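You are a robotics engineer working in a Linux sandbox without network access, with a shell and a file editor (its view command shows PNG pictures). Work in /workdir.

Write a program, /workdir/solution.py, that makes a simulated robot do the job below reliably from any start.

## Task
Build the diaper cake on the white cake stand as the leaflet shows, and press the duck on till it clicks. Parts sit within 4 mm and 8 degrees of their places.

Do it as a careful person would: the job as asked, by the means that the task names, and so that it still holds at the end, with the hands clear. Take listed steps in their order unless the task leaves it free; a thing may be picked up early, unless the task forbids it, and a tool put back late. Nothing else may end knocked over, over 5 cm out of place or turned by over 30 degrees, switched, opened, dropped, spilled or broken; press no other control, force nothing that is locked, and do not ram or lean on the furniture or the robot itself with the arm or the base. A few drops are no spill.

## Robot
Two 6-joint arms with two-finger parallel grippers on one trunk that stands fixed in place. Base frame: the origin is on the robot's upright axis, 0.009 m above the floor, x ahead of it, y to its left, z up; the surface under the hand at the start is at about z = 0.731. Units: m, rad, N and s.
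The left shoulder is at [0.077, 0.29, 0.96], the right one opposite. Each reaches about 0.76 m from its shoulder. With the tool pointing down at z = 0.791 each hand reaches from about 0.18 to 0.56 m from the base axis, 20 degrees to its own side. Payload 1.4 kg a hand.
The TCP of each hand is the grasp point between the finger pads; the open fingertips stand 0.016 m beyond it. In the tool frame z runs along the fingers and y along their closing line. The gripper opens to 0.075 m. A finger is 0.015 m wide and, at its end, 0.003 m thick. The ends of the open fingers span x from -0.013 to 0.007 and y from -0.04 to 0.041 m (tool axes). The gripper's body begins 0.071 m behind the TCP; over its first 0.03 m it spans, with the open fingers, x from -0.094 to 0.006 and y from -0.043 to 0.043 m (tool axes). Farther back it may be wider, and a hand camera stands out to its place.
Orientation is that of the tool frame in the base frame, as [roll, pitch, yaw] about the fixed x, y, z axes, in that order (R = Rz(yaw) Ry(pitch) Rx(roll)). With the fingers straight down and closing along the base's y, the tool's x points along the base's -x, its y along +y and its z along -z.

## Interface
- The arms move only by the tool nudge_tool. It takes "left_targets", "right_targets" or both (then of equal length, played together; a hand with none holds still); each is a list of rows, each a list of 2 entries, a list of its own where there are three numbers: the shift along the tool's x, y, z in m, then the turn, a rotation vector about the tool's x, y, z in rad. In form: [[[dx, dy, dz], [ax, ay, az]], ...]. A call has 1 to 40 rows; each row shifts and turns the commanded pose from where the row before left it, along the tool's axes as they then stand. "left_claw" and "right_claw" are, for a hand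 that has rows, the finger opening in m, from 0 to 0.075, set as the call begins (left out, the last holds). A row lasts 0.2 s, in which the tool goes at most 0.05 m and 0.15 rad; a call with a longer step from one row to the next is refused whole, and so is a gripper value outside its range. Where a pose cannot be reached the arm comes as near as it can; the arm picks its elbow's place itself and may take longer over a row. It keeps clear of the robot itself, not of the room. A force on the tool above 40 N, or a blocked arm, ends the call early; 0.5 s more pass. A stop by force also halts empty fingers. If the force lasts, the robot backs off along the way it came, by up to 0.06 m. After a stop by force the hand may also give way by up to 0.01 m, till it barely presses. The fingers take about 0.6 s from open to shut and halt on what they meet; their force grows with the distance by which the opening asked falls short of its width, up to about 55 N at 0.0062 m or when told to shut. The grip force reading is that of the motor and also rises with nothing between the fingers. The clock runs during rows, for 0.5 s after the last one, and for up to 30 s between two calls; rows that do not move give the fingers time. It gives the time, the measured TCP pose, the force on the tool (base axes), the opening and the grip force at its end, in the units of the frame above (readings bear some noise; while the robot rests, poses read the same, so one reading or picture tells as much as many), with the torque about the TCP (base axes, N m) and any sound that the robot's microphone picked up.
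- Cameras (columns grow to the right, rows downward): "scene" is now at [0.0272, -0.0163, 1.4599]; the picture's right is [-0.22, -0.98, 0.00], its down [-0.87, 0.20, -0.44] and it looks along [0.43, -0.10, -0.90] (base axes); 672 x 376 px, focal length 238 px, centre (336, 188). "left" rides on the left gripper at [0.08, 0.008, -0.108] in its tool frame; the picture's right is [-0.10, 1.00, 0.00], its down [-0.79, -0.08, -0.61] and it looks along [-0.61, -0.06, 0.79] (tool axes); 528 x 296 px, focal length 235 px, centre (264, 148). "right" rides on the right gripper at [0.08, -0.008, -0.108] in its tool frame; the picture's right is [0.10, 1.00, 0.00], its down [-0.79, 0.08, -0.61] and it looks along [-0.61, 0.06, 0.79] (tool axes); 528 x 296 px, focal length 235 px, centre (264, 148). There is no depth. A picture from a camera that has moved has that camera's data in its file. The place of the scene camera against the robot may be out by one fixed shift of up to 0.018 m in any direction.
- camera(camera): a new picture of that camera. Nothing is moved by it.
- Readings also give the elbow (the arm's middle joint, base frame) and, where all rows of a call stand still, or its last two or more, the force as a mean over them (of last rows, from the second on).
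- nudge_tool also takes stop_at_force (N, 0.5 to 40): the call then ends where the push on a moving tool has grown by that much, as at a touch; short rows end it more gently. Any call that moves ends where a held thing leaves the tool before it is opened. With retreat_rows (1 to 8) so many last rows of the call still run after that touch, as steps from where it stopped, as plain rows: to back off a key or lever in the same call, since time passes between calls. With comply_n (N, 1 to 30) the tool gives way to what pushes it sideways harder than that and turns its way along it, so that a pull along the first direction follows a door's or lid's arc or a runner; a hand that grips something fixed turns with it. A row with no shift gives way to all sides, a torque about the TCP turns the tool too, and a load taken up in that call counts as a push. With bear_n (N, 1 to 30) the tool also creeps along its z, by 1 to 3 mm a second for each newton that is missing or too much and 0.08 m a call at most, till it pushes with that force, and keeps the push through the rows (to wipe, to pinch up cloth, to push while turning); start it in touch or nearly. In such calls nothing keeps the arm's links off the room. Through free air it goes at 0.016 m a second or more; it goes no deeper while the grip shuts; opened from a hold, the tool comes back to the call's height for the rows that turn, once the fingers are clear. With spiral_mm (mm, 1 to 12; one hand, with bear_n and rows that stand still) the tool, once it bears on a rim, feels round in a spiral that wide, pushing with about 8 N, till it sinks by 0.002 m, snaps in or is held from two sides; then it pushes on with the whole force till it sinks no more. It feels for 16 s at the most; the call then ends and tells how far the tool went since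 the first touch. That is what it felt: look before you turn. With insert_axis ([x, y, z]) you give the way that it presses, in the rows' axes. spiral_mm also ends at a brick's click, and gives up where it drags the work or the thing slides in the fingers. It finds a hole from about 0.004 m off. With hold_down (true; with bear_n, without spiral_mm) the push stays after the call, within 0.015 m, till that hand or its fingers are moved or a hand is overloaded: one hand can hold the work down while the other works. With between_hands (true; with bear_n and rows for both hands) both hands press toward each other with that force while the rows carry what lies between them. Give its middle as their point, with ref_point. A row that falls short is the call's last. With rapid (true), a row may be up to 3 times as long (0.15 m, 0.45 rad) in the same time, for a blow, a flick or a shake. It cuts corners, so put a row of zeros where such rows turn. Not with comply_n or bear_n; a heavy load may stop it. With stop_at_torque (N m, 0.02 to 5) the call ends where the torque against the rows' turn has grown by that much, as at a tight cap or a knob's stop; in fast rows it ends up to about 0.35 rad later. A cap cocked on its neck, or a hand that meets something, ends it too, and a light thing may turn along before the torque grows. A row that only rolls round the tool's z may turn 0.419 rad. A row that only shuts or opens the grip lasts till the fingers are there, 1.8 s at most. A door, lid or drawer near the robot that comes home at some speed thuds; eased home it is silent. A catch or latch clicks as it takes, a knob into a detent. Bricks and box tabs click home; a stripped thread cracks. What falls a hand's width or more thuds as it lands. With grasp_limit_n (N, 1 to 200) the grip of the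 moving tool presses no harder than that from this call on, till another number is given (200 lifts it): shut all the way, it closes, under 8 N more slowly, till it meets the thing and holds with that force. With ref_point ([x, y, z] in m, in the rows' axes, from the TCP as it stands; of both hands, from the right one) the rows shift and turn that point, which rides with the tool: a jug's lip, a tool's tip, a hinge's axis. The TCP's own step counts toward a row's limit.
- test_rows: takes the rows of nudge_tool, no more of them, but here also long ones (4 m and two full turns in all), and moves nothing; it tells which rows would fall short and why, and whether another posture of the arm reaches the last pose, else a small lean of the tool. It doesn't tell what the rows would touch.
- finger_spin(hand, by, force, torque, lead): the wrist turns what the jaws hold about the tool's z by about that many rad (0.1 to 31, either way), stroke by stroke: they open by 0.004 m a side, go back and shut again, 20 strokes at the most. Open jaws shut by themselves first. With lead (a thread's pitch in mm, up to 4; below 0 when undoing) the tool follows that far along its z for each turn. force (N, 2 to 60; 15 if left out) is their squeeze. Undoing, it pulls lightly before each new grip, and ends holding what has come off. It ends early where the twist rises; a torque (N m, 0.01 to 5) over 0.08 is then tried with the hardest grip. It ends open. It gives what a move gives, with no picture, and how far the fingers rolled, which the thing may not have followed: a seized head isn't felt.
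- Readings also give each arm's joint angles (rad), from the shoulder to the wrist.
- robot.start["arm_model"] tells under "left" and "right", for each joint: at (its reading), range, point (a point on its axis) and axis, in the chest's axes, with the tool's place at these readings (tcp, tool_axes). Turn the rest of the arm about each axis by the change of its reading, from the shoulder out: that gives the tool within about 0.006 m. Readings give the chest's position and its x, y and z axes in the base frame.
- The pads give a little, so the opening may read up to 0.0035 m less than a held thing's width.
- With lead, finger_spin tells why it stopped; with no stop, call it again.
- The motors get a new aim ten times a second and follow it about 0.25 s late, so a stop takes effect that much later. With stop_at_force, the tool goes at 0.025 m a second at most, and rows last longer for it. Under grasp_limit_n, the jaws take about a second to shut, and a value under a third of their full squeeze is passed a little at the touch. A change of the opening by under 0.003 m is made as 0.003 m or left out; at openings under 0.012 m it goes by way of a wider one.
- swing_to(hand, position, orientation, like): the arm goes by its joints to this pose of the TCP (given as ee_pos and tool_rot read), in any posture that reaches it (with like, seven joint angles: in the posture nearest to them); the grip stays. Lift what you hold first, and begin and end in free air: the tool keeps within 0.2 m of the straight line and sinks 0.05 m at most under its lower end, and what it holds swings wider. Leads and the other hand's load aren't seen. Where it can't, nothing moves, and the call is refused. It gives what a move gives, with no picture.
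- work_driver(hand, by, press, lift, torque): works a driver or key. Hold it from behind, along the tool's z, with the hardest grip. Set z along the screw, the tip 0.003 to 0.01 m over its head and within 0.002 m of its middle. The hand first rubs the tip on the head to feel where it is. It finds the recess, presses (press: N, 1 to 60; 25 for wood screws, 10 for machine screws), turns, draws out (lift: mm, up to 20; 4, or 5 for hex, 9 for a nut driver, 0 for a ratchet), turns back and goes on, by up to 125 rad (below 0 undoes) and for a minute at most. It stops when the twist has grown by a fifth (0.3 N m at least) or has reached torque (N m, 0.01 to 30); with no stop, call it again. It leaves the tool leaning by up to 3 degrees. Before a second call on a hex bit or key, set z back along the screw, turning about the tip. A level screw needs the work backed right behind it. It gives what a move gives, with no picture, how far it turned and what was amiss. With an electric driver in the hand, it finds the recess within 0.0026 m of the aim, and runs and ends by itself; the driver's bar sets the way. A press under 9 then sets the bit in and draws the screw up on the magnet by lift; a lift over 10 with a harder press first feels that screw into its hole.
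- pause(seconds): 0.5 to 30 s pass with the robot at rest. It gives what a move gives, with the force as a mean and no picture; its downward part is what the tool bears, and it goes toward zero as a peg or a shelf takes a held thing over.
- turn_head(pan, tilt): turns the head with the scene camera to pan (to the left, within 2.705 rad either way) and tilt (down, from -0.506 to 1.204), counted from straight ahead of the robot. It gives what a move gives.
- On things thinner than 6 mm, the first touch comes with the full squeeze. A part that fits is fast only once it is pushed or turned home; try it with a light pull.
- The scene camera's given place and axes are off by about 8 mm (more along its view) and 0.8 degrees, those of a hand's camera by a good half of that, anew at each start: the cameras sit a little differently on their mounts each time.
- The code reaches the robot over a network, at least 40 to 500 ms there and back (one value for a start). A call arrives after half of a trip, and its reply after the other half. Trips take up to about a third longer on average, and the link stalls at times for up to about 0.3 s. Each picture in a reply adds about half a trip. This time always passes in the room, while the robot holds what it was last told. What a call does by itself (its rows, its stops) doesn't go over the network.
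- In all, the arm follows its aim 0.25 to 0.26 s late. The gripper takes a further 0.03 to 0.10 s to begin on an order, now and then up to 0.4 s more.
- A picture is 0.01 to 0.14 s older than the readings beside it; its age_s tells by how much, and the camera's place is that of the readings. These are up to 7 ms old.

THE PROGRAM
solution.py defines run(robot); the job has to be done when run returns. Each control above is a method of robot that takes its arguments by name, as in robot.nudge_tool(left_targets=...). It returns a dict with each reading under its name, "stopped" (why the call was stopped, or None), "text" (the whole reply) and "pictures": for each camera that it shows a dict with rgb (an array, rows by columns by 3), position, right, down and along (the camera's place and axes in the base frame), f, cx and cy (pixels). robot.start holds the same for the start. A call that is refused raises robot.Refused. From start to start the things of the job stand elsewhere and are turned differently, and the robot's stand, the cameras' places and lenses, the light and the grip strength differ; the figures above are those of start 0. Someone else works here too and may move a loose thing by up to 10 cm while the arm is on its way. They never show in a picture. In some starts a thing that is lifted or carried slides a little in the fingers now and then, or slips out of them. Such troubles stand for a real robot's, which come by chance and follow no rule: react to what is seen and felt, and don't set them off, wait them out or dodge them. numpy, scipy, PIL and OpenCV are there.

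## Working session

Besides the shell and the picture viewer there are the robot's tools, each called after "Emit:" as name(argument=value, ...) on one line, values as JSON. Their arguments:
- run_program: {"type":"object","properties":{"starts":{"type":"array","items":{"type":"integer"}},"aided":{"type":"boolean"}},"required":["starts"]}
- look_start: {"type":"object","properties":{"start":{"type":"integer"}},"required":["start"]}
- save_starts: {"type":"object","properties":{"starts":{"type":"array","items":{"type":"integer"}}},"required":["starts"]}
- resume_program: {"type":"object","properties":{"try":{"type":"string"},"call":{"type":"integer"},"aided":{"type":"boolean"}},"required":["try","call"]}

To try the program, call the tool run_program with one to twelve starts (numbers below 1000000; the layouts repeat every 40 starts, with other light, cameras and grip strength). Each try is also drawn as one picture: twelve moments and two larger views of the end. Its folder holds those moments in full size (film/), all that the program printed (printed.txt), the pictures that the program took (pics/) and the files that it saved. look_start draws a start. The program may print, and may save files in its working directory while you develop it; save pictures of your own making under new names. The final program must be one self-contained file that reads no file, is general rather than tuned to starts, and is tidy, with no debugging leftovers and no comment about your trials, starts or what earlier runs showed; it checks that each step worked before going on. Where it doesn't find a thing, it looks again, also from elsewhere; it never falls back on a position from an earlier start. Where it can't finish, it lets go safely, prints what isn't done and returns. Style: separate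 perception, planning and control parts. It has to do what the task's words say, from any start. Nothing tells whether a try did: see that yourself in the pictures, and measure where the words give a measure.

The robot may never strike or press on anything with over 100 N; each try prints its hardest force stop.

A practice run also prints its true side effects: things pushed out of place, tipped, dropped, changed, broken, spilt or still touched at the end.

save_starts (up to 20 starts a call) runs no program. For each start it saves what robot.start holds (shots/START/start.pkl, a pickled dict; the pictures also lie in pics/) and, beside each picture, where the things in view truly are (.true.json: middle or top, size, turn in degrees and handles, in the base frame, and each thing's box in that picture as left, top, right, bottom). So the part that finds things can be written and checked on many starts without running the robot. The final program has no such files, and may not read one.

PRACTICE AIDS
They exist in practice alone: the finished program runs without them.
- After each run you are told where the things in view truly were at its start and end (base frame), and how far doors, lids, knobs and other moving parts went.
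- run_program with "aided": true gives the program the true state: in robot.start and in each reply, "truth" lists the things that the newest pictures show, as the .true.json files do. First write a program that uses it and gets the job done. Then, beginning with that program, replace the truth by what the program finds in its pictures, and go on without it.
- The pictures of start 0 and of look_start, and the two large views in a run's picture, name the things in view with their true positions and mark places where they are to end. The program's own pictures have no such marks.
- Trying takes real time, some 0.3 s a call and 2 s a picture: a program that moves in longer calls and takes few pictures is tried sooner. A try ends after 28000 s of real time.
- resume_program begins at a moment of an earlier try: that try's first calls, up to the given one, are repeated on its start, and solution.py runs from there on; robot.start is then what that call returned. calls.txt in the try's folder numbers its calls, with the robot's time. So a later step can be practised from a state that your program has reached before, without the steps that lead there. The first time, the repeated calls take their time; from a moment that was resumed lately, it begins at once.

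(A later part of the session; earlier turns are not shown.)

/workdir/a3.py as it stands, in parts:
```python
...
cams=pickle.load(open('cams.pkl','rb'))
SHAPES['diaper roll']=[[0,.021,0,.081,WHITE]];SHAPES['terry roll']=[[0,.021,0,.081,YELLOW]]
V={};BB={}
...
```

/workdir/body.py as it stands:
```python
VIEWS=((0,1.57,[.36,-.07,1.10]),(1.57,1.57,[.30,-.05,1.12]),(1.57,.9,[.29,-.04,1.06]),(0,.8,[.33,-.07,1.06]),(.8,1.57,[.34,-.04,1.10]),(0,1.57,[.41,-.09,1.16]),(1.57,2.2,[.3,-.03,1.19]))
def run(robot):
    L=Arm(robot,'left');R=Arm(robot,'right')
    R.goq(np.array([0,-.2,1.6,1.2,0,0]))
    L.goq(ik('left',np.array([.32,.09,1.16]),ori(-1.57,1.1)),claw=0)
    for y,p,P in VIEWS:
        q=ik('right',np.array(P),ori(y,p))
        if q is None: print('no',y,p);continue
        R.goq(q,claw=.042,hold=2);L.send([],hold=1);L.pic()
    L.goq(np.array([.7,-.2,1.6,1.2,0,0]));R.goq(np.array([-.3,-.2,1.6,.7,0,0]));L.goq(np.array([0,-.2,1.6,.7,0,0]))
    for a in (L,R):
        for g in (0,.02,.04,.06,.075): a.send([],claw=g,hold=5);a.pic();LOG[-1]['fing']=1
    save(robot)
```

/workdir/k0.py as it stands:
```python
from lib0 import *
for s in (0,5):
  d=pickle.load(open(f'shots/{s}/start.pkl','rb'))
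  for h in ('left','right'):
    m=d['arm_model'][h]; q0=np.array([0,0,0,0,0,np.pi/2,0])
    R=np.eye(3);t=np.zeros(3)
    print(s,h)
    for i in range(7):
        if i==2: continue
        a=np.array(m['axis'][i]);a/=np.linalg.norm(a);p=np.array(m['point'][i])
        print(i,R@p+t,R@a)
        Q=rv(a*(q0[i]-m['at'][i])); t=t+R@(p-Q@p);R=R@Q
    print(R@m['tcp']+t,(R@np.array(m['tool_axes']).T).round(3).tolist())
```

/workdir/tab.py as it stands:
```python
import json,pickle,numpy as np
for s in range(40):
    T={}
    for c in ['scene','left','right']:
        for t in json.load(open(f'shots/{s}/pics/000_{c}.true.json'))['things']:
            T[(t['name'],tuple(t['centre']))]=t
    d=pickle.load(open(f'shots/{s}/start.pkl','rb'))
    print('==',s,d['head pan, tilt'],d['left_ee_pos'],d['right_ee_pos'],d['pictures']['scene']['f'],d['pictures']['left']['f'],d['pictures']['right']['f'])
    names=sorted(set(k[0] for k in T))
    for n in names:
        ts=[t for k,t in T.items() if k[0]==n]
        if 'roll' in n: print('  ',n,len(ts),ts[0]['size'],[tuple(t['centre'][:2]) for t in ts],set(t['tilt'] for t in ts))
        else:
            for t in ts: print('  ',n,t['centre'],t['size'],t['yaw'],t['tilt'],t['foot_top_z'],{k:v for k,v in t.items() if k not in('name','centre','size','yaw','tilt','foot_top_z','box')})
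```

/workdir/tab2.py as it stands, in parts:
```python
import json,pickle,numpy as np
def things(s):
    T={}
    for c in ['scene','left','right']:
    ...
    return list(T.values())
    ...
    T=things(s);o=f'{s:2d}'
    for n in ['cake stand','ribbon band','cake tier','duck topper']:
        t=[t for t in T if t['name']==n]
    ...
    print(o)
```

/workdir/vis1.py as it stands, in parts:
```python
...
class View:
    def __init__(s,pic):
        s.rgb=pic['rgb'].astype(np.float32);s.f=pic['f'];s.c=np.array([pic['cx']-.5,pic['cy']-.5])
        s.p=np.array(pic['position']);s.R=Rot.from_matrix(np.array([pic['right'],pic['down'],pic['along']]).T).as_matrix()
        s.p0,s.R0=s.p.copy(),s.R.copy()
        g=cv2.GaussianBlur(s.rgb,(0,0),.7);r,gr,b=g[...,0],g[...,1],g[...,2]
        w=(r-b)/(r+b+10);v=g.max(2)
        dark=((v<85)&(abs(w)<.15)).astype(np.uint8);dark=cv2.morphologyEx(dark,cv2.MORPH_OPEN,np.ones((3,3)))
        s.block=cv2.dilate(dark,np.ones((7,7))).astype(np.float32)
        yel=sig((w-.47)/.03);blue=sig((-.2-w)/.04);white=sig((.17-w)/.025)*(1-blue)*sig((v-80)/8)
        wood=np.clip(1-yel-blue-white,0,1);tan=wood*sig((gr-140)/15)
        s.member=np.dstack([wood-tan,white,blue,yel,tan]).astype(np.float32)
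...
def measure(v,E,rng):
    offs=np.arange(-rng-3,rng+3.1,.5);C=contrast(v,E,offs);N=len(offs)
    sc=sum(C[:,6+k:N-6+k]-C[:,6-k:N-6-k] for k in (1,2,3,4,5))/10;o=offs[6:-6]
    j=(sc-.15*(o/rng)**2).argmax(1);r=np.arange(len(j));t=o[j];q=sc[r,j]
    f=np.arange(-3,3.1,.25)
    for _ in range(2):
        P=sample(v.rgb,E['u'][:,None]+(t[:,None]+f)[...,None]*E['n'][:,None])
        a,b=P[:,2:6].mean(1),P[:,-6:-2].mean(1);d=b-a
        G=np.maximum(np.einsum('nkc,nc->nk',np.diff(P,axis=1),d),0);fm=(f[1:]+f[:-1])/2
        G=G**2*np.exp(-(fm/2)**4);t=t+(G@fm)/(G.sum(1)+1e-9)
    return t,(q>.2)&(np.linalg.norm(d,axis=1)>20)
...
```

View /workdir/v/a.png

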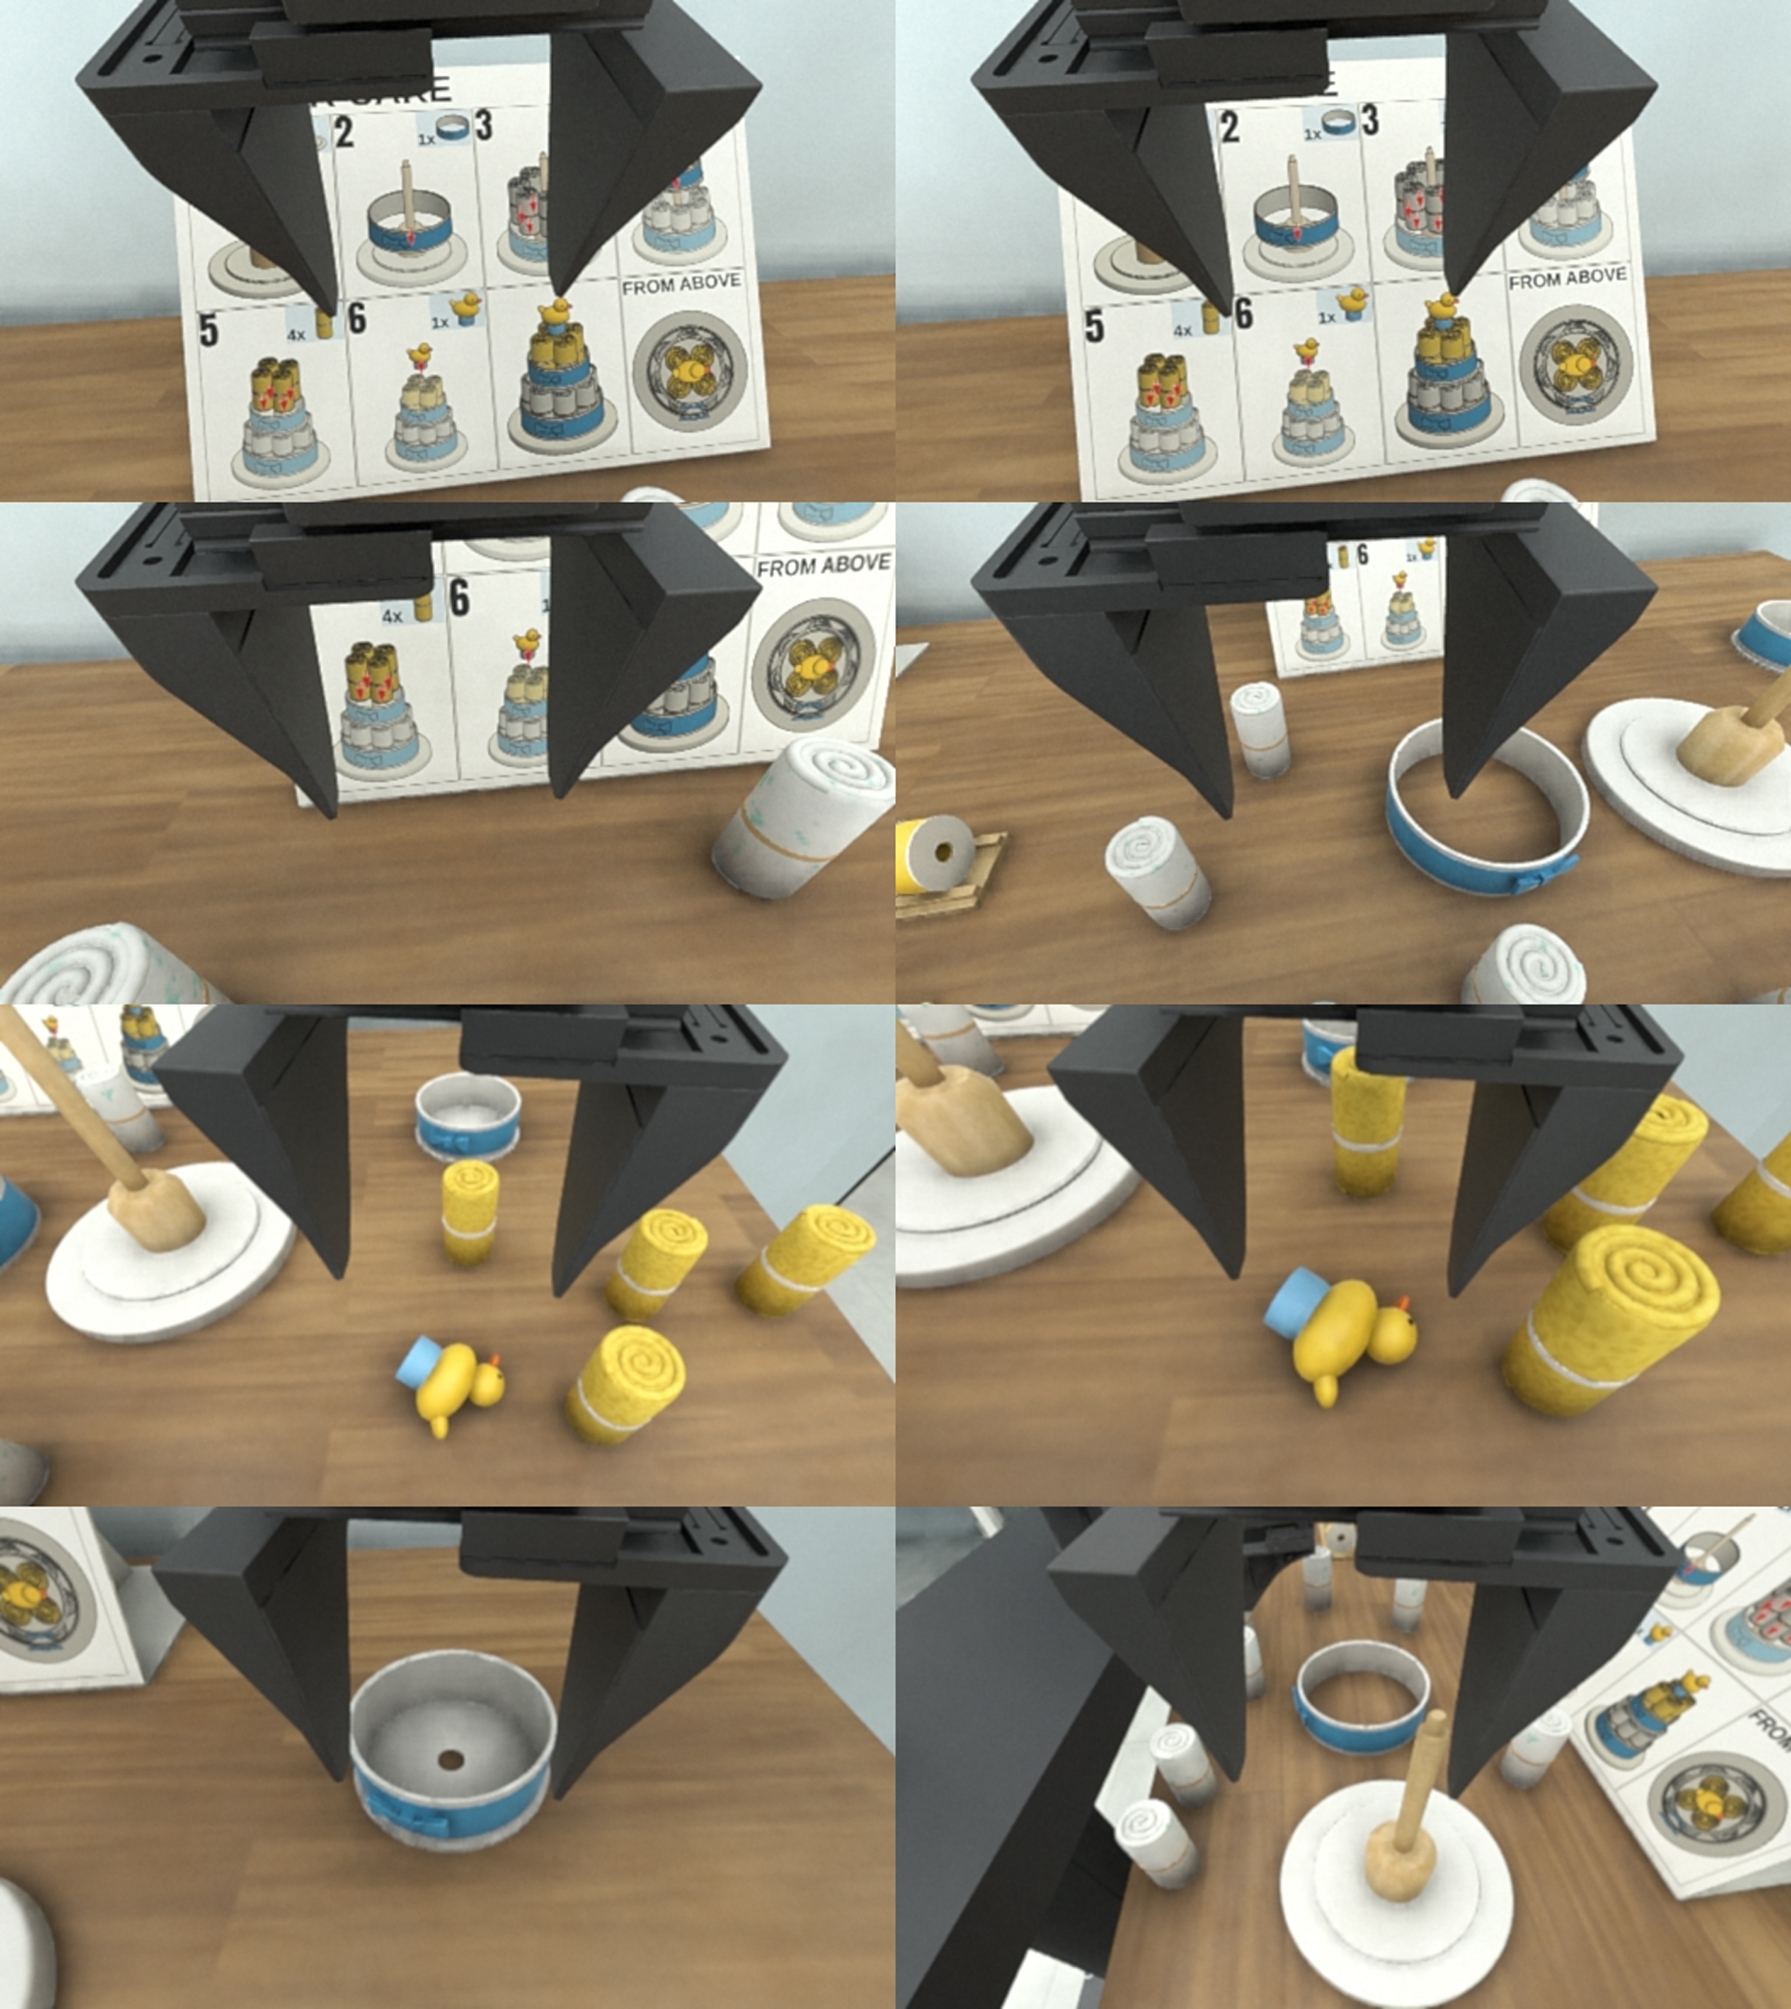

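```bash
mkdir -p /workdir/src /workdir/old && cd /workdir && mv a[0-9]*.py k0.py lib0.py body.py tab.py cams*.pkl old/ && cat > src/p0_model.py <<'EOF'
"""Builds the diaper cake: band, seven diaper rolls, tier, four terry rolls, duck.

The file has five parts: models, perception, planning, control and the job itself.
Poses are 4 x 4 matrices in a world frame: the base frame, moved up so that the table top is z = 0.
"""
import cv2
import numpy as np
from scipy import ndimage
from scipy.optimize import least_squares
from scipy.spatial.transform import Rotation

# ======================================================================================
# Models: geometry, the arms and the parts
# ======================================================================================

X, Y, Z = range(3)
DEG = np.pi / 180
SIDES = {'left': 1, 'right': -1}


class Failed(Exception):
    """A step did not work."""


def shift(x=0.0, y=0.0, z=0.0):
    pose = np.zeros(np.broadcast(x, y, z).shape + (4, 4)) + np.eye(4)
    pose[..., 0, 3], pose[..., 1, 3], pose[..., 2, 3] = x, y, z
    return pose


def turn(axis, angle):
    pose = np.zeros(np.shape(angle) + (4, 4)) + np.eye(4)
    i, j = (axis + 1) % 3, (axis + 2) % 3
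    pose[..., i, i] = pose[..., j, j] = np.cos(angle)
    pose[..., j, i], pose[..., i, j] = np.sin(angle), -np.sin(angle)
    return pose


def make_pose(position, rotation):
    pose = shift(*position)
    pose[:3, :3] = rotation.as_matrix()
    return pose


def inverse(pose):
    out = pose.copy()
    out[..., :3, :3] = np.swapaxes(pose[..., :3, :3], -1, -2)
    out[..., :3, 3:] = -out[..., :3, :3] @ pose[..., :3, 3:]
    return out


def carry(pose, points):
    """The points (n x 3), given in the pose's frame, in the frame outside it."""
    return points @ np.swapaxes(pose[..., :3, :3], -1, -2) + pose[..., None, :3, 3]


def displaced(pose, step):
    """The pose shifted by step[:3] and turned about its own origin by step[3:]."""
    out = pose.copy()
    out[:3, :3] = cv2.Rodrigues(np.array(step[3:], float))[0] @ pose[:3, :3]
    out[:3, 3] += step[:3]
    return out


def rotation_vector(pose):
    return Rotation.from_matrix(pose[..., :3, :3]).as_rotvec()


def length(vectors):
    return np.sqrt(np.sum(np.square(vectors), -1))


def heading(vector):
    return np.arctan2(vector[..., 1], vector[..., 0])


def wrap(angle):
    return (angle + np.pi) % (2 * np.pi) - np.pi


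def round_angles(count):
    return np.arange(count) * 2 * np.pi / count


def circle(radius, z, angles):
    return np.stack(np.broadcast_arrays(radius * np.cos(angles), radius * np.sin(angles), z), -1)


def grid(*axes):
    return np.stack(np.meshgrid(*axes, indexing='ij'), -1).reshape(-1, len(axes)).astype(float)


def pointing(yaw, pitch):
    """Tool orientation with a level closing line; pitch swings the fingers from down to ahead."""
    return turn(Z, yaw) @ turn(Y, np.pi - pitch)


# ---- The arms ----

TABLE_HEIGHT = 0.738  # nominal; the cameras find the true one
JOINT_AXES = (Z, Y, Y, Y, X, Z)
LINKS = shift(*np.array([[.02, 0, 0], [0, 0, .264], [-.06, 0, .245], [0, 0, .074], [0, 0, 0],
                         [.044, 0, .1663]]).T)
JOINT_LOW = np.array([-2.0, -1.5, 0.34, -1.53, -1.5, -2.05])
JOINT_HIGH = np.array([2.0, 2.05, 3.0, 1.53, 1.5, 2.05])
WIDE_OPEN = 0.075


def link_frames(joints):
    """The frames of the six joints and of the tool, from the shoulder."""
    frames, pose = [], np.eye(4)
    for i, axis in enumerate(JOINT_AXES):
        frames.append(pose @ turn(axis, joints[..., i]))
        pose = frames[-1] @ LINKS[i]
    return np.stack(frames + [pose], -3)


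def solve_joints(tool):
    """Joint angles for tool poses given from the shoulder; too far a pose gives a straight elbow."""
    wrist = (tool @ inverse(LINKS[5]))[..., :3, 3]
    swing = heading(wrist)
    local = turn(Z, -swing) @ tool
    slope = np.arctan2(local[..., 0, 2], local[..., 2, 2]) % (2 * np.pi)
    out = length(wrist[..., :2]) - LINKS[0, X, 3] - LINKS[3, Z, 3] * np.sin(slope)
    up = wrist[..., 2] - LINKS[3, Z, 3] * np.cos(slope)
    upper, fore = length(LINKS[1:3, :3, 3])
    bend = np.arccos(np.clip((out ** 2 + up ** 2 - upper ** 2 - fore ** 2) / (2 * upper * fore), -1, 1))
    shoulder = np.arctan2(out, up) - np.arctan2(fore * np.sin(bend), upper + fore * np.cos(bend))
    elbow = bend - np.arctan2(LINKS[2, X, 3], LINKS[2, Z, 3])
    return np.stack([swing, shoulder, elbow, slope - shoulder - elbow,
                     np.arcsin(np.clip(-local[..., 1, 2], -1, 1)),
                     np.arctan2(local[..., 1, 0], local[..., 1, 1])], -1)


def joint_room(joints):
    """How far the nearest joint is from its limit; negative beyond it."""
    return np.minimum(joints - JOINT_LOW, JOINT_HIGH - joints).min(-1)


def ball_row(start, end, radius, count):
    return np.c_[np.linspace(start, end, count), np.full(count, radius)]


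def finger_balls():
    """One finger as balls (x, y, z, radius) in the tool frame, with its pad at y = 0."""
    rows = []
    for z in (.0145, .011, .007, .003, -.002, -.007, -.013, -.019, -.026, -.034, -.043, -.053):
        radius = np.interp(z, (-.055, -.046, -.014, .013), (.0233, .0195, .0065, .003)) / 2
        back = np.interp(z, (-.058, -.044, .0134, .016), (-.085, -.0573, -.009, -.005)) + radius
        front = .0072 - radius
        count = int((front - back) / max(.005, radius)) + 2
        rows.append(ball_row((back, radius, z), (front, radius, z), radius, count))
    return np.vstack(rows)


FINGER_BALLS = finger_balls()
PALM_BALLS = np.vstack([ball_row((x, -.031, -.075), (x, .031, -.075), .014, 5)
                        for x in np.linspace(-.082, -.006, 6)])
CAMERA_BALLS = np.vstack([ball_row((-.01, 0, -.118), (.07, 0, -.118), .008, 9),
                          ball_row((.087, -.008, -.118), (.087, .008, -.118), .016, 2)])
MOTOR_BALLS = np.vstack([ball_row((-.044, 0, -.11), (-.044, 0, -.185), .034, 4),
                         ball_row((-.086, -.012, -.103), (-.086, .012, -.103), .02, 2)])
LINK_BALLS = {1: ball_row((0, 0, .1), (0, 0, .264), .05, 4),
              2: ball_row((-.06, 0, .03), (-.06, 0, .245), .042, 6),
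              3: ball_row((-.065, 0, .02), (-.065, 0, .074), .038, 2)}


def hand_pieces(gap):
    """The hand as groups of balls in the tool frame: two fingers, palm, motor, camera."""
    finger = FINGER_BALLS + [0, gap / 2, 0, 0]
    return [finger, finger * [1, -1, 1, 1], PALM_BALLS, MOTOR_BALLS, CAMERA_BALLS]


# ---- The parts ----

WOOD, WHITE, BLUE, YELLOW, TAN, VAGUE = range(6)
PLATE_TOP, DISC_TOP, HUB_TOP, DOWEL_TOP, PEG_TOP = 0.014, 0.020, 0.066, 0.197, 0.210
ROLL_RADIUS, ROLL_HEIGHT = 0.021, 0.085
TIER_FLOOR = 0.004


class Kind:
    """A part's shape: tubes (inner radius, outer radius, bottom, top, colour) about its z axis
    and eggs (centre, half axes, tilt about y, colour). VAGUE pieces give no outline."""

    def __init__(self, name, count, tubes, eggs=(), roughness=0.0003):
        self.name, self.count, self.tubes, self.roughness = name, count, tubes, roughness
        self.eggs = [(shift(*centre) @ turn(Y, tilt), np.array(half), colour)
                     for centre, half, tilt, colour in eggs]
        self.radius = max([tube[1] for tube in tubes] + [abs(c[X]) + h[X] for c, h, _, _ in eggs])
        self.height = max([tube[3] for tube in tubes] + [c[Z] + h[Z] for c, h, _, _ in eggs])
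        self.size = np.hypot(self.radius, self.height / 2)

    def distance(self, points):
        """Signed distance from the shape of points given in its frame."""
        across, up = np.hypot(points[..., X], points[..., Y]), points[..., Z]
        nearest = np.full(up.shape, np.inf)
        for inner, outer, bottom, top, _ in self.tubes:
            a = np.maximum(across - outer, inner - across) if inner else across - outer
            b = np.maximum(up - top, bottom - up)
            nearest = np.minimum(nearest, np.where((a > 0) & (b > 0), np.hypot(a, b), np.maximum(a, b)))
        for frame, half, _ in self.eggs:
            unit = carry(inverse(frame), points) / half + 1e-9
            nearest = np.minimum(nearest, length(unit) * (length(unit) - 1) / length(unit / half))
        return nearest


STAND = Kind('cake stand', 1, [(0, .1, 0, PLATE_TOP, WHITE), (0, .07, PLATE_TOP, DISC_TOP, WHITE),
                               (0, .0275, DISC_TOP, .059, TAN), (0, .026, .059, HUB_TOP, VAGUE),
                               (0, .008, HUB_TOP, DOWEL_TOP, TAN), (0, .005, DOWEL_TOP, PEG_TOP, TAN)])
BAND = Kind('ribbon band', 1, [(.072, .075, 0, .046, WHITE), (.074, .0755, .003, .043, BLUE)])
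TIER = Kind('cake tier', 1, [(.0095, .06, 0, TIER_FLOOR, WHITE), (.0535, .056, TIER_FLOOR, .044, WHITE),
                             (.055, .0565, .006, .041, BLUE)])
DIAPER = Kind('diaper roll', 7, [(0, .0206, 0, .083, WHITE)], roughness=0.0007)
TERRY = Kind('terry roll', 4, [(0, .0206, 0, .083, YELLOW)], roughness=0.0007)
DUCK = Kind('duck topper', 1, [(0, .013, 0, .02, BLUE)],
            [((0, 0, .031), (.027, .019, .016), 0, YELLOW), ((.012, 0, .0525), (.0135,) * 3, 0, YELLOW),
             ((-.027, 0, .04), (.009, .006, .005), .6, YELLOW), ((.027, 0, .051), (.006, .006, .003), 0, VAGUE)])
KINDS = (STAND, BAND, TIER, DUCK, TERRY, DIAPER)
ROLLS, RINGS = (DIAPER, TERRY), (BAND, TIER)

# How things rest on the table when they are not upright.
DUCK_LYING = shift(0, .031, .019 + .031 * np.sin(17 * DEG)) @ turn(X, 107 * DEG)
ROLL_LYING = shift(-ROLL_HEIGHT / 2, 0, ROLL_RADIUS) @ turn(Y, 90 * DEG)
EOF
cat > src/p1_see.py <<'EOF'


# ======================================================================================
# Perception: one Kalman filter holds the errors of arms and cameras and the parts' poses.
# Each picture corrects it by how far the parts' outlines lie from where they are expected.
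# ======================================================================================

def on_table(spread, yaw=0.0):
    """Uncertainty of a pose that can only slide and turn on its support."""
    return np.array([spread, spread, 0, 0, 0, yaw])


def all_ways(spread, angle):
    return np.repeat([spread, angle], 3)


class Belief:
    """Mean and covariance of all small corrections, in slots of six numbers."""

    def __init__(self):
        self.mean, self.cov = np.zeros(0), np.zeros((0, 0))

    def new_slot(self, spread):
        slot = len(self.mean) + np.arange(6)
        self.mean, self.cov = np.pad(self.mean, (0, 6)), np.pad(self.cov, (0, 6))
        self.loosen([slot], spread)
        return slot

    def loosen(self, slots, spread):
        """Allows for one unknown change that all these slots share."""
        for a in slots:
            for b in slots:
                self.cov[a, b] += np.square(spread)

    def restart(self, slot, spread):
        self.mean[slot] = self.cov[slot] = self.cov[:, slot] = 0
        self.loosen([slot], spread)

    def effect(self, slot, origin, axes=np.eye(3)):
        """The world motion (shift at the world's origin, turn) per unit of each number."""
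        motion = np.zeros((6, len(self.mean)))
        motion[:3, slot[:3]] = motion[3:, slot[3:]] = axes
        motion[:3, slot[3:]] = np.cross(origin, axes.T).T
        return motion


class ArmModel:
    """Where an arm truly is, given its readings."""

    def __init__(self, belief, side):
        self.belief, self.side = belief, side
        self.nominal_shoulder = shift(.06, .3 * SIDES[side], .96 - TABLE_HEIGHT)
        self.shoulder_slot = belief.new_slot([.003, .003, .003, .015, .015, 0])
        self.offset_slot = belief.new_slot([.012, .015, .02, .03, .03, .03])
        self.slack_slot = belief.new_slot([.0015, .0007, .0007, .001, .002, .002])
        self.sag_slot = belief.new_slot([0, .006, .006, .01, .01, .01])
        self.tool_slot = belief.new_slot(all_ways(.002, .01))
        self.joints, self.gap = np.zeros(6), WIDE_OPEN
        self.slack = np.zeros(6)  # from -1 to 1: which way each joint moved last
        self.mount = None  # the hand camera in the tool frame
        self.calibrated = False

    @property
    def shoulder(self):
        return displaced(self.nominal_shoulder, self.belief.mean[self.shoulder_slot])

    @property
    def tool_error(self):
        return displaced(np.eye(4), self.belief.mean[self.tool_slot])

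    @property
    def tool(self):
        return self.frames(self.joints, self.slack)[6]

    @staticmethod
    def levers(joints):
        """The lever with which the hand's weight turns each joint."""
        frames = link_frames(joints)
        axes = np.stack([frames[..., i, :3, axis] for i, axis in enumerate(JOINT_AXES)], -2)
        arm = carry(frames[..., 6, :, :], np.array([[-.025, 0, -.09]])) - frames[..., :6, :3, 3]
        return axes[..., Y] * arm[..., X] - axes[..., X] * arm[..., Y]

    def joint_errors(self, joints, slack):
        mean = self.belief.mean
        return mean[self.offset_slot] + mean[self.slack_slot] * slack + mean[self.sag_slot] * self.levers(joints)

    def frames(self, joints, slack=0.0):
        frames = self.shoulder @ link_frames(joints + self.joint_errors(joints, slack))
        frames[..., 6, :, :] = frames[..., 6, :, :] @ self.tool_error
        return frames

    def solve(self, tool, slack=0.0):
        """The readings at which the tool truly has this pose."""
        joints = solve_joints(inverse(self.shoulder) @ tool @ inverse(self.tool_error))
        return joints - self.joint_errors(joints - self.belief.mean[self.offset_slot], slack)

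    def effect(self):
        frames = self.frames(self.joints, self.slack)
        motion = (self.belief.effect(self.shoulder_slot, frames[0, :3, 3])
                  + self.belief.effect(self.tool_slot, frames[6, :3, 3], frames[6, :3, :3]))
        axes = frames[range(6), :3, JOINT_AXES]
        per_joint = np.c_[np.cross(frames[:6, :3, 3], axes), axes].T
        motion[:, self.offset_slot] = per_joint
        motion[:, self.slack_slot] = per_joint * self.slack
        motion[:, self.sag_slot] = per_joint * self.levers(self.joints)
        return motion

    def pieces(self, joints=None):
        """Hand and links as groups of balls in the world."""
        frames = self.frames(self.joints, self.slack) if joints is None else self.frames(joints)
        groups = [(6, balls) for balls in hand_pieces(self.gap)] + list(LINK_BALLS.items())
        return [np.c_[carry(frames[i], balls[:, :3]), balls[:, 3]] for i, balls in groups]


class Part:
    """A part, with its pose in the world or, while held, in the holder's tool frame."""

    def __init__(self, belief, kind):
        self.belief, self.kind = belief, kind
        self.slot = belief.new_slot(np.zeros(6))
        self.anchor, self.holder = None, None
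        self.built = False

    def put(self, pose, spread, holder=None):
        self.anchor, self.holder = pose if holder is None else inverse(holder.tool) @ pose, holder
        self.belief.restart(self.slot, spread)

    @property
    def local(self):
        return displaced(self.anchor @ shift(z=self.kind.height / 2),
                         self.belief.mean[self.slot]) @ shift(z=-self.kind.height / 2)

    @property
    def pose(self):
        return self.local if self.holder is None else self.holder.tool @ self.local

    @property
    def middle(self):
        return (self.pose @ shift(z=self.kind.height / 2))[:3, 3]

    def effect(self):
        if self.holder is None:
            return self.belief.effect(self.slot, self.middle)
        return self.holder.effect() + self.belief.effect(self.slot, self.middle, self.holder.tool[:3, :3])


def soft_step(value):
    return 0.5 + 0.5 * np.tanh(value / 2)


def sample(image, pixels):
    pixels = pixels.astype(np.float32)
    return cv2.remap(image, pixels[..., 0], pixels[..., 1], cv2.INTER_LINEAR, borderMode=cv2.BORDER_REPLICATE)


class View:
    """A picture, its camera and how much each pixel looks like each of the parts' colours."""

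    def __init__(self, picture):
        self.rgb = picture['rgb'].astype(np.float32)
        self.size = np.array(self.rgb.shape[1::-1])
        self.focal, self.centre = picture['f'], np.array([picture['cx'] - .5, picture['cy'] - .5])
        axes = Rotation.from_matrix(np.transpose([picture['right'], picture['down'], picture['along']]))
        self.pose = self.told_pose = shift(z=-TABLE_HEIGHT) @ make_pose(picture['position'], axes)
        smooth = cv2.GaussianBlur(self.rgb, (0, 0), .7)
        red, green, blue = cv2.split(smooth)
        warmth = (red - blue) / (red + blue + 10)
        yellow, cold, warm = (soft_step((warmth - .47) / .03), soft_step((-.17 - warmth) / .03),
                              soft_step((warmth - .17) / .025))
        white = (1 - warm) * (1 - cold) * soft_step((green - 80) / 8)
        wood = warm * (1 - yellow)
        self.colours = np.dstack([wood, white, cold, yellow]).astype(np.float32)
        self.hidden = np.zeros(self.rgb.shape[:2], np.uint8)

    @property
    def eye(self):
        return self.pose[:3, 3]

    def depth(self, points):
        return (points - self.eye) @ self.pose[:3, Z]

    def project(self, points):
        local = (points - self.eye) @ self.pose[:3, :3]
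        return self.focal * local[..., :2] / np.maximum(local[..., 2:], 1e-3) + self.centre

    def rays(self, pixels):
        return np.c_[(pixels - self.centre) / self.focal, np.ones(len(pixels))] @ self.pose[:3, :3].T

    def index(self, pixels):
        whole = np.clip(np.rint(pixels), 0, self.size - 1).astype(int)
        return whole[..., 1], whole[..., 0]

    def shows(self, pixels):
        return self.hidden[self.index(pixels)] == 0

    def hide(self, pieces, margin):
        """Marks the border, and what the convex groups of balls cover, as not to be used."""
        self.hidden[:] = 1
        self.hidden[4:-4, 4:-4] = 0
        for balls in pieces:
            balls = balls[self.depth(balls[:, :3]) > balls[:, 3] + .01]
            if len(balls):
                sight = balls[:, :3] - self.eye
                across = np.cross(sight[:, None], circle(1, 0, round_angles(12)) @ self.pose[:3, :3].T)
                rims = balls[:, None, :3] + across * ((balls[:, 3:] + margin) / length(across))[..., None]
                pixels = np.clip(self.project(rims.reshape(-1, 3)), -9000, 9000).astype(np.int32)
                cv2.fillConvexPoly(self.hidden, cv2.convexHull(pixels), 1)
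        self.hidden = cv2.dilate(self.hidden, np.ones((5, 5), np.uint8))


def cast_rays(eye, rays, shapes):
    """Depth and colour of the first of the shapes (kind, pose) that each ray meets."""
    depth, colours = np.full(len(rays), 9.0), np.full(len(rays), WOOD)
    unit = rays / length(rays)[:, None]

    def meet(chosen, entry, met, colour):
        met = met & (entry > 0) & (entry < depth[chosen])
        depth[chosen[met]], colours[chosen[met]] = entry[met], colour

    for kind, pose in shapes:
        middle = pose[:3, 3] + pose[:3, Z] * kind.height / 2 - eye
        chosen = np.flatnonzero(middle @ middle - (unit @ middle) ** 2 < (kind.size + .002) ** 2)
        start, way = (eye - pose[:3, 3]) @ pose[:3, :3], rays[chosen] @ pose[:3, :3] + 1e-12
        flat = way[:, X] ** 2 + way[:, Y] ** 2
        closest = -(way[:, :2] @ start[:2]) / flat
        miss = start[:2] @ start[:2] - closest ** 2 * flat
        for inner, outer, bottom, top, colour in kind.tubes:
            bore, half = np.sqrt(np.maximum(np.square([[inner], [outer]]) - miss, 0) / flat)
            ends = (np.array([[bottom], [top]]) - start[Z]) / way[:, Z]
            entry = np.maximum(closest - half, ends.min(0))
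            entry = np.where(abs(entry - closest) < bore, closest + bore, entry)
            meet(chosen, entry, entry < np.minimum(closest + half, ends.max(0)), colour)
        for frame, half, colour in kind.eggs:
            origin, along = (start - frame[:3, 3]) @ frame[:3, :3] / half, way @ frame[:3, :3] / half
            a, b = np.sum(along ** 2, 1), along @ origin
            root = b * b - a * (origin @ origin - 1)
            meet(chosen, (-b - np.sqrt(abs(root))) / a, root > 0, colour)
    return depth, colours


def outline(kind, eye, spacing):
    """Points and tangents, in the part's frame, of its rims and of its contours from the eye."""
    points, tangents = [], []
    for inner, outer, bottom, top, _ in kind.tubes:
        for radius, z in grid([inner, outer] if inner else [outer], [bottom, top]):
            angles = round_angles(int(2 * np.pi * radius / spacing) + 6)
            points.append(circle(radius, z, angles))
            tangents.append(circle(1, 0, angles + np.pi / 2))
        if length(eye[:2]) > outer:
            heights = np.linspace(bottom, top, int((top - bottom) / spacing) + 3)[1:-1]
            for sign in (1, -1):
                points.append(circle(outer, heights, heading(eye) + sign * np.arccos(outer / length(eye[:2]))))
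                tangents.append(np.tile([0, 0, 1.], (len(heights), 1)))
    for frame, half, _ in kind.eggs:
        toward = (eye - frame[:3, 3]) @ frame[:3, :3] / half
        far = max(length(toward), 1.01)
        plane = np.linalg.svd(toward[None])[2][[1, 2, 0]]
        angles = round_angles(int(2 * np.pi * half.max() / spacing) + 6)
        points.append(carry(frame, (circle(np.sqrt(1 - far ** -2), 0, angles) @ plane + toward / far ** 2) * half))
        tangents.append((circle(1, 0, angles + np.pi / 2) @ plane * half / half.max()) @ frame[:3, :3].T)
    return np.vstack(points), np.vstack(tangents)


class Edges:
    """The edges that a view should show of the shapes, and where it does show them."""

    def __init__(self, view, shapes):
        points, tangents, owner = [], [], []
        for i, (kind, pose) in enumerate(shapes):
            eye = (view.eye - pose[:3, 3]) @ pose[:3, :3]
            spacing = np.clip(3 * length(eye - [0, 0, kind.height / 2]) / view.focal, .002, .006)
            local, along = outline(kind, eye, spacing)
            points.append(carry(pose, local))
            tangents.append(along @ pose[:3, :3].T)
            owner.append(np.full(len(local), i))
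        points, tangents, owner = np.vstack(points), np.vstack(tangents), np.concatenate(owner)
        pixels, depth = view.project(points), view.depth(points)
        along = view.project(points + 1e-4 * tangents) - pixels
        normals = along[:, ::-1] * [1, -1] / (length(along)[:, None] + 1e-12)
        keep = np.flatnonzero((depth > .03) & view.shows(pixels))
        beside = pixels[keep, None] + np.array([[-1.8], [-.08], [.08], [1.8]]) * normals[keep, None]
        met, colours = (a.reshape(-1, 4) for a in cast_rays(view.eye, view.rays(beside.reshape(-1, 2)), shapes))
        clean = (colours[:, 0] == colours[:, 1]) & (colours[:, 2] == colours[:, 3]) & (colours != VAGUE).all(1)
        met, colours = met[:, 1:3], colours[:, 1:3]
        clean &= (abs(met.min(1) - depth[keep]) < .005) & ((colours[:, 0] != colours[:, 1]) | (np.ptp(met, axis=1) > .015))
        keep, colours = keep[clean], np.where(colours == TAN, WOOD, colours)[clean]
        self.view, self.owner, self.points, self.depth = view, owner[keep], points[keep], depth[keep]
        self.pixels, self.normals, self.colours = pixels[keep], normals[keep], colours
        self.front = met[clean].argmin(1)
        self.bold = colours[:, 0] != colours[:, 1]

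    def across(self, image, offsets):
        return sample(image, self.pixels[:, None] + offsets[..., None] * self.normals[:, None])

    def find(self, reach):
        """How far along its normal each edge is seen, in pixels, and whether it is seen at all."""
        rows, widest = np.arange(len(self.pixels)), np.ceil(np.max(reach))
        offsets = np.arange(-widest - 2.5, widest + 2.6, .5)

        def sides(profile, lags):
            return [sum(profile[:, 5 + sign * k:len(offsets) - 5 + sign * k] for k in lags) / len(lags)
                    for sign in (-1, 1)]

        before, after = sides(self.across(self.view.colours, offsets), (2, 3, 4, 5))
        first, second = self.colours.T
        change = ((before - after)[rows, :, first] + (after - before)[rows, :, second]) / 2
        own = np.where(self.front[:, None] == 0, before[rows, :, first], after[rows, :, second])
        step = length(np.subtract(*sides(self.across(self.view.rgb, offsets), (1, 2, 3))))
        score = change + .5 * own * step / (step + 30) * np.where(self.bold, .4, 1)[:, None]
        relative = offsets[5:-5] / np.reshape(reach, (-1, 1))
        best = np.where(abs(relative) <= 1, score * (1 - .3 * relative ** 2), -1).argmax(1)
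        found, fine = offsets[5:-5][best], np.arange(-3, 3.1, .25)
        between = (fine[1:] + fine[:-1]) / 2
        for _ in range(2):
            profile = self.across(self.view.rgb, found[:, None] + fine)
            contrast = profile[:, -9:-4].mean(1) - profile[:, 4:9].mean(1)
            slope = np.maximum(np.einsum('nkc,nc->nk', np.diff(profile, axis=1), contrast), 0)
            weight = slope ** 2 * np.exp(-(between / 2) ** 4)
            found = found + weight @ between / (weight.sum(1) + 1e-9)
        return found, score[rows, best] > np.where(self.bold, .25, .19)

    def gradient(self):
        """Pixels that each edge moves along its normal per unit of world motion of its part."""
        view = self.view
        slant = np.sum(self.normals * (self.pixels - view.centre), 1) / view.focal
        pull = (view.focal / self.depth)[:, None] * np.c_[self.normals, -slant] @ view.pose[:3, :3].T
        return np.c_[pull, np.cross(self.points, pull)]


def fit_outlines(belief, view, camera, parts):
    """Corrects the belief by one view. camera() gives the camera's pose and its effect matrix.
    Returns, for each part, how many of its edges were expected and the share that was there."""
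    prior, spread = belief.mean.copy(), belief.cov
    roughness = np.array([part.kind.roughness for part in parts])
    for narrowing in (1, .7, .45, .25, .12, .05, 0):
        view.pose, camera_effect = camera()
        edges = Edges(view, [(part.kind, part.pose) for part in parts])
        if len(edges.owner) < 5:
            belief.mean = prior
            return {part: (0, 0.0) for part in parts}
        gradient, slopes = edges.gradient(), np.zeros((len(edges.owner), len(prior)))
        for i in np.unique(edges.owner):
            slopes[edges.owner == i] = gradient[edges.owner == i] @ (parts[i].effect() - camera_effect)
        noise = np.hypot(.3, roughness[edges.owner] * view.focal / edges.depth)
        doubt = narrowing * np.minimum(3 * np.sqrt(abs(np.sum(slopes @ spread * slopes, 1))), 18)
        offsets, seen = edges.find(np.maximum(doubt, 1.5 + 1.5 * noise))
        crowd = 1 + np.bincount(edges.owner, seen)[edges.owner] / 25
        trust = seen * np.where(edges.bold, 1, .5 / (1 + (doubt / 4) ** 2)) / (crowd * (noise ** 2 + (doubt / 8) ** 2))
        before, left = belief.mean, offsets
        for softness in (2, 1.4, 1, 1):
            weight = trust / (1 + (left / (softness * np.maximum(2 * noise, .4 * doubt))) ** 2) ** 2
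            weighted = slopes.T * weight
            cov = np.linalg.solve(np.eye(len(prior)) + spread @ (weighted @ slopes), spread)
            belief.mean = prior + cov @ (weighted @ (offsets + slopes @ (before - prior)))
            left = offsets - slopes @ (belief.mean - before)
        if doubt.max() < 2.5:
            break
    belief.cov, view.pose = (cov + cov.T) / 2, camera()[0]
    expected = np.bincount(edges.owner, edges.bold, len(parts))
    matched = np.bincount(edges.owner, edges.bold & seen & (abs(left) < .6 + 2 * noise), len(parts))
    return {part: (int(n), hits / max(n, 1)) for part, n, hits in zip(parts, expected, matched)}


def rough_turn(view, shapes):
    """The turn of the camera, in its own axes, that best lays the outlines on the picture."""
    edges = Edges(view, shapes)
    pixels, normals, (first, second) = edges.pixels[edges.bold], edges.normals[edges.bold], edges.colours[edges.bold].T
    rays = view.rays(np.r_[pixels - 3 * normals, pixels + 3 * normals]) @ view.pose[:3, :3]
    right, wrong = np.r_[first, second], np.r_[second, first]
    turns = grid(np.arange(-.15, .151, .015), np.arange(-.15, .151, .015), np.arange(-.1, .11, .05))
    scores = []
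    for matrix in Rotation.from_rotvec(turns).as_matrix():
        row, column = view.index(view.project(view.eye + rays @ matrix @ view.pose[:3, :3].T))
        scores.append(np.sum((view.colours[row, column, right] - view.colours[row, column, wrong])
                             * (view.hidden[row, column] == 0)))
    return turns[np.argmax(scores)]


FINGER_CONTOUR = np.array([[6.5, 23.3, -55.3], [7.5, 19.5, -46], [7.2, 6.2, -14], [7.1, 1.6, 13],
                           [4.5, .2, 16], [-9, 0, 13.4], [-57.3, 2.3, -43.8]]) / 1000


def finger_contour(gap):
    """Points and tangents of the fingers' contour as the hand's own camera sees it."""
    points, tangents = [], []
    for sign in (1, -1):
        corners = (FINGER_CONTOUR + [0, gap / 2, 0]) * [1, sign, 1]
        for start, end, count in zip(corners, corners[1:], (6, 14, 6, 1, 3, 10)[:6 if gap > .03 else 4]):
            points.append(start + (.05 + .9 * (np.arange(count)[:, None] + .5) / count) * (end - start))
            tangents.append(np.tile(sign * (end - start), (count, 1)))
    return np.vstack(points), np.vstack(tangents)


def fit_mount(told, shots):
    """The hand camera's true pose in the tool frame, from (view, finger gap) pairs."""
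    scale, step = all_ways(.0035, .005), np.zeros(6)
    contours = [finger_contour(gap) for _, gap in shots]

    def project(view, points, at):
        view.pose = displaced(told, at * scale)
        return view.project(points)

    for reach in (24, 14, 8, 5, 3):
        matches = []
        for (view, _), (points, tangents) in zip(shots, contours):
            pixels = project(view, points, step)
            along = project(view, points + 1e-3 * tangents, step) - pixels
            normals = along[:, ::-1] * [-1, 1] / length(along)[:, None]
            offsets = np.arange(-reach - 2, reach + 2.1, .25)
            grey = sample(view.rgb.mean(2), pixels[:, None] + offsets[:, None] * normals[:, None])
            rise = np.maximum(grey[:, 12:-4] - grey[:, 4:-12], 0) * soft_step((85 - grey[:, :-16]) / 10)
            weight = rise ** 2 * (abs(np.arange(rise.shape[1]) - rise.argmax(1)[:, None]) < 8)
            found = pixels + normals * (weight @ offsets[8:-8] / (weight.sum(1) + 1e-9))[:, None]
            matches.append((view, points, found, normals * (rise.max(1) > 15)[:, None]))

        def misfit(at):
            return np.concatenate([np.sum((project(v, p, at) - f) * n, 1) / .4 for v, p, f, n in matches] + [at])

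        step = least_squares(misfit, step, loss='soft_l1', f_scale=max(1, reach / 3)).x
    return displaced(told, step * scale)
EOF
python tab2.py | cut -c1-90; python - <<'EOF'
import pickle,numpy as np
from tab2 import *
d=pickle.load(open('/workdir/shots/0/start.pkl','rb'))
print([ (j['range']) for j in d['arm_model']['left']['joints']] if 'joints' in d['arm_model']['left'] else d['arm_model']['left'])
N={}
for s in range(40):
    for t in things(s): N.setdefault(t['name'],[]).append(t['centre']+t['size'])
for n,v in N.items(): print(n,len(v),np.min(v,0)[:3],np.max(v,0))
EOF
```

```text
 0 | 0.51 0.42  -81 | L 0.36  -72 | R 0.54 -108 | R 0.24  -27 | 0.16 0.56 n11[-82.0]{0, 10
 1 | 0.59 0.58  -72 | L 0.54  -90 | R 0.59  -20 | R 0.33   59 | 0.31 0.50 n11[]{0, 107}
 2 | 0.64 0.51  -98 | L 0.63  -37 | R 0.45 -120 | R 0.31   90 | 0.26 0.71 n11[]{0, 107}
 3 | 0.56 0.46  -77 | L 0.46   94 | R 0.54  -88 | R 0.52   60 | 0.17 0.65 n11[]{0, 107}
 4 | 0.72 0.54   97 | L 0.58  134 | R 0.56    2 | R 0.61 -172 | 0.30 0.57 n11[]{0, 107}
 5 | 0.50 0.59  -84 | L 0.52    5 | R 0.62  159 | R 0.46  -62 | 0.29 0.66 n11[]{0, 107}
 6 | 0.61 0.41  -96 | L 0.54  -98 | R 0.55  175 | R 0.24   17 | 0.19 0.61 n11[]{0, 107}
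 7 | 0.51 0.58 -177 | L 0.47  -97 | R 0.66  145 | R 0.42 -148 | 0.23 0.46 n11[-87.0]{0, 10
 8 | 0.62 0.52  -94 | L 0.59   -8 | R 0.55 -141 | R 0.47   54 | 0.21 0.64 n11[]{0, 107}
 9 | 0.64 0.47  -12 | L 0.64  -88 | R 0.53   -9 | R 0.38 -148 | 0.28 0.62 n11[]{0, 107}
10 | 0.69 0.55  -18 | L 0.63 -103 | R 0.59 -112 | R 0.50   84 | 0.26 0.65 n11[]{0, 107}
11 | 0.63 0.57   92 | L 0.55  -90 | R 0.62  -32 | R 0.53   54 | 0.32 0.47 n10[]{0, 107}
12 | 0.56 0.42 -103 | L 0.52 -119 | R 0.46  -82 | R 0.41   16 | 0.19 0.64 n11[]{0, 107}
13 | 0.57 0.40 -100 | L 0.55  142 | R 0.57 -162 | R 0.39 -123 | 0.26 0.60 n11[]{0, 107}
14 | 0.44 0.61  -77 | L 0.48  -72 | L 0.70  -46 | R 0.42   93 | 0.24 0.61 n11[]{0, 107}
15 | 0.57 0.46 -171 | L 0.50  -84 | R 0.42 -166 | R 0.56  116 | 0.27 0.67 n11[]{0, 107}
16 | 0.52 0.59  -58 | L 0.39 -153 | R 0.68   63 | R 0.65    0 | 0.16 0.56 n11[]{0, 107}
17 | 0.40 0.54  -78 | L 0.38  -72 | R 0.51   39 | R 0.47  -90 | 0.18 0.48 n11[-70.0]{0, 10
18 | 0.56 0.47  -88 | L 0.50 -110 | R 0.68  105 | R 0.53  170 | 0.26 0.51 n11[]{0, 107}
19 | 0.70 0.46  -84 | R 0.65  -96 | R 0.67 -179 | R 0.50  124 | 0.26 0.59 n11[]{0, 107}
20 | 0.58 0.51 -102 | L 0.56 -103 | R 0.57  180 | R 0.42   91 | 0.24 0.59 n10[]{0, 107}
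21 | 0.64 0.56  -74 | L 0.54    9 | R 0.71   59 | R 0.74  155 | 0.32 0.54 n11[]{0, 107}
22 | 0.60 0.63  168 | L 0.59   22 | R 0.56  104 | R 0.66  158 | 0.32 0.57 n11[]{0, 107}
23 | 0.57 0.52  174 | L 0.49  -91 | R 0.45  -88 | R 0.39   15 | 0.22 0.51 n11[]{0, 107}
24 | 0.52 0.65  -83 | L 0.55  -95 | R 0.73  177 | R 0.55   52 | 0.28 0.59 n11[]{0, 107}
25 | 0.54 0.67   80 | L 0.46  -79 | R 0.69  -86 | R 0.42   45 | 0.22 0.53 n11[]{0, 107}
26 | 0.53 0.55 -171 | L 0.46  -79 | R 0.58    4 | R 0.40   93 | 0.21 0.48 n11[]{0, 107}
27 | 0.60 0.60  -83 | L 0.55 -169 | R 0.65  142 | R 0.46 -138 | 0.33 0.50 n10[]{0, 107}
28 | 0.61 0.59  116 | L 0.54  -72 | R 0.68  -19 | R 0.50  -70 | 0.30 0.44 n10[]{0, 107}
29 | 0.57 0.35 -105 | L 0.49  -99 | R 0.49 -135 | R 0.36  100 | 0.15 0.48 n11[]{0, 107}
30 | 0.67 0.53  -87 | L 0.55  -97 | R 0.32  -17 | R 0.61 -130 | 0.30 0.55 n11[]{0, 107}
31 | 0.58 0.55   95 | L 0.50  -90 | R 0.55  -78 | R 0.40    0 | 0.27 0.50 n11[]{0, 107}
32 | 0.49 0.47  -96 | L 0.46  -98 | R 0.56    5 | R 0.37  150 | 0.24 0.62 n10[]{0, 107}
33 | 0.50 0.46  -94 | L 0.47  -73 | R 0.56    0 | R 0.36   62 | 0.19 0.52 n11[]{0, 107}
34 | 0.63 0.45   86 | L 0.52   78 | R 0.53  154 | - | 0.19 0.43 n11[]{0}
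35 | 0.56 0.49  -93 | L 0.48  -93 | R 0.37 -176 | R 0.61 -149 | 0.29 0.55 n11[]{0, 107}
36 | 0.64 0.43 -102 | L 0.59   76 | R 0.60   96 | R 0.34   82 | 0.28 0.58 n11[]{0, 107}
37 | 0.60 0.57  -11 | L 0.59 -102 | R 0.68   73 | R 0.29  -31 | 0.29 0.63 n11[]{0, 107}
38 | 0.49 0.50  -89 | L 0.47 -177 | R 0.55  119 | R 0.34 -180 | 0.23 0.46 n11[]{0, 107}
39 | 0.57 0.55 -109 | L 0.59  -77 | R 0.55  170 | R 0.42   -5 | 0.22 0.48 n11[]{0, 107}
{'at': [0.53075, 0.24766, 0.0, 1.61967, 1.26676, 1.56032, 0.52517], 'range': [[-2.58309, 3.01942], [-1.53589, 2.05949], [0.0, 0.0], [0.03491, 3.05433], [-1.53589, 1.53589], [0.03491, 3.10669], [-2.05949, 2.05949]], 'point': [[0.06, 0.3, -0.0409], [0.0772, 0.2899, 0.0], [0.0772, 0.2899, 0.0], [0.133, 0.2571, 0.256], [0.3502, 0.1296, 0.2418], [0.3848, 0.1094, 0.1681], [0.3508, 0.1289, 0.1325]], 'axis': [[0.0, 0.0, -1.0], [0.5062, 0.8624, 0.0], [0.0, 0.0, 0.0], [0.5062, 0.8624, 0.0], [0.5062, 0.8624, 0.0], [0.8624, -0.5061, 0.0076], [-0.0013, 0.0128, 0.9999]], 'slides': [False, False, False, False, False, False, False], 'tcp': [0.3069, 0.1275, 0.0014], 'tool_axes': [[-1.0, 0.0056, -0.0014], [0.0056, 0.9999, -0.0128], [0.0013, -0.0128, -0.9999]]}
cake stand 40 [ 0.388 -0.23   0.836] [0.598 0.15  0.853 0.2   0.2   0.21 ]
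ribbon band 40 [ 0.392 -0.008  0.754] [0.672 0.472 0.771 0.151 0.157 0.046]
cake tier 40 [ 0.336 -0.461  0.753] [0.767 0.056 0.77  0.12  0.122 0.044]
diaper roll 275 [ 0.202 -0.273  0.773] [0.706 0.569 0.791 0.042 0.042 0.085]
terry roll 160 [ 0.194 -0.566  0.773] [0.668 0.132 0.791 0.042 0.042 0.085]
duck topper 39 [ 0.207 -0.598  0.747] [ 0.785 -0.045  0.765  0.066  0.038  0.066]
diaper cake leaflet 3 [0.659 0.135 0.863] [0.74  0.463 0.881 0.42  0.193 0.265]
wide purple spool 14 [0.327 0.469 0.767] [0.583 0.754 0.782 0.053 0.053 0.028]
narrow yellow spool 2 [0.381 0.6   0.768] [0.428 0.648 0.775 0.053 0.053 0.022]
```

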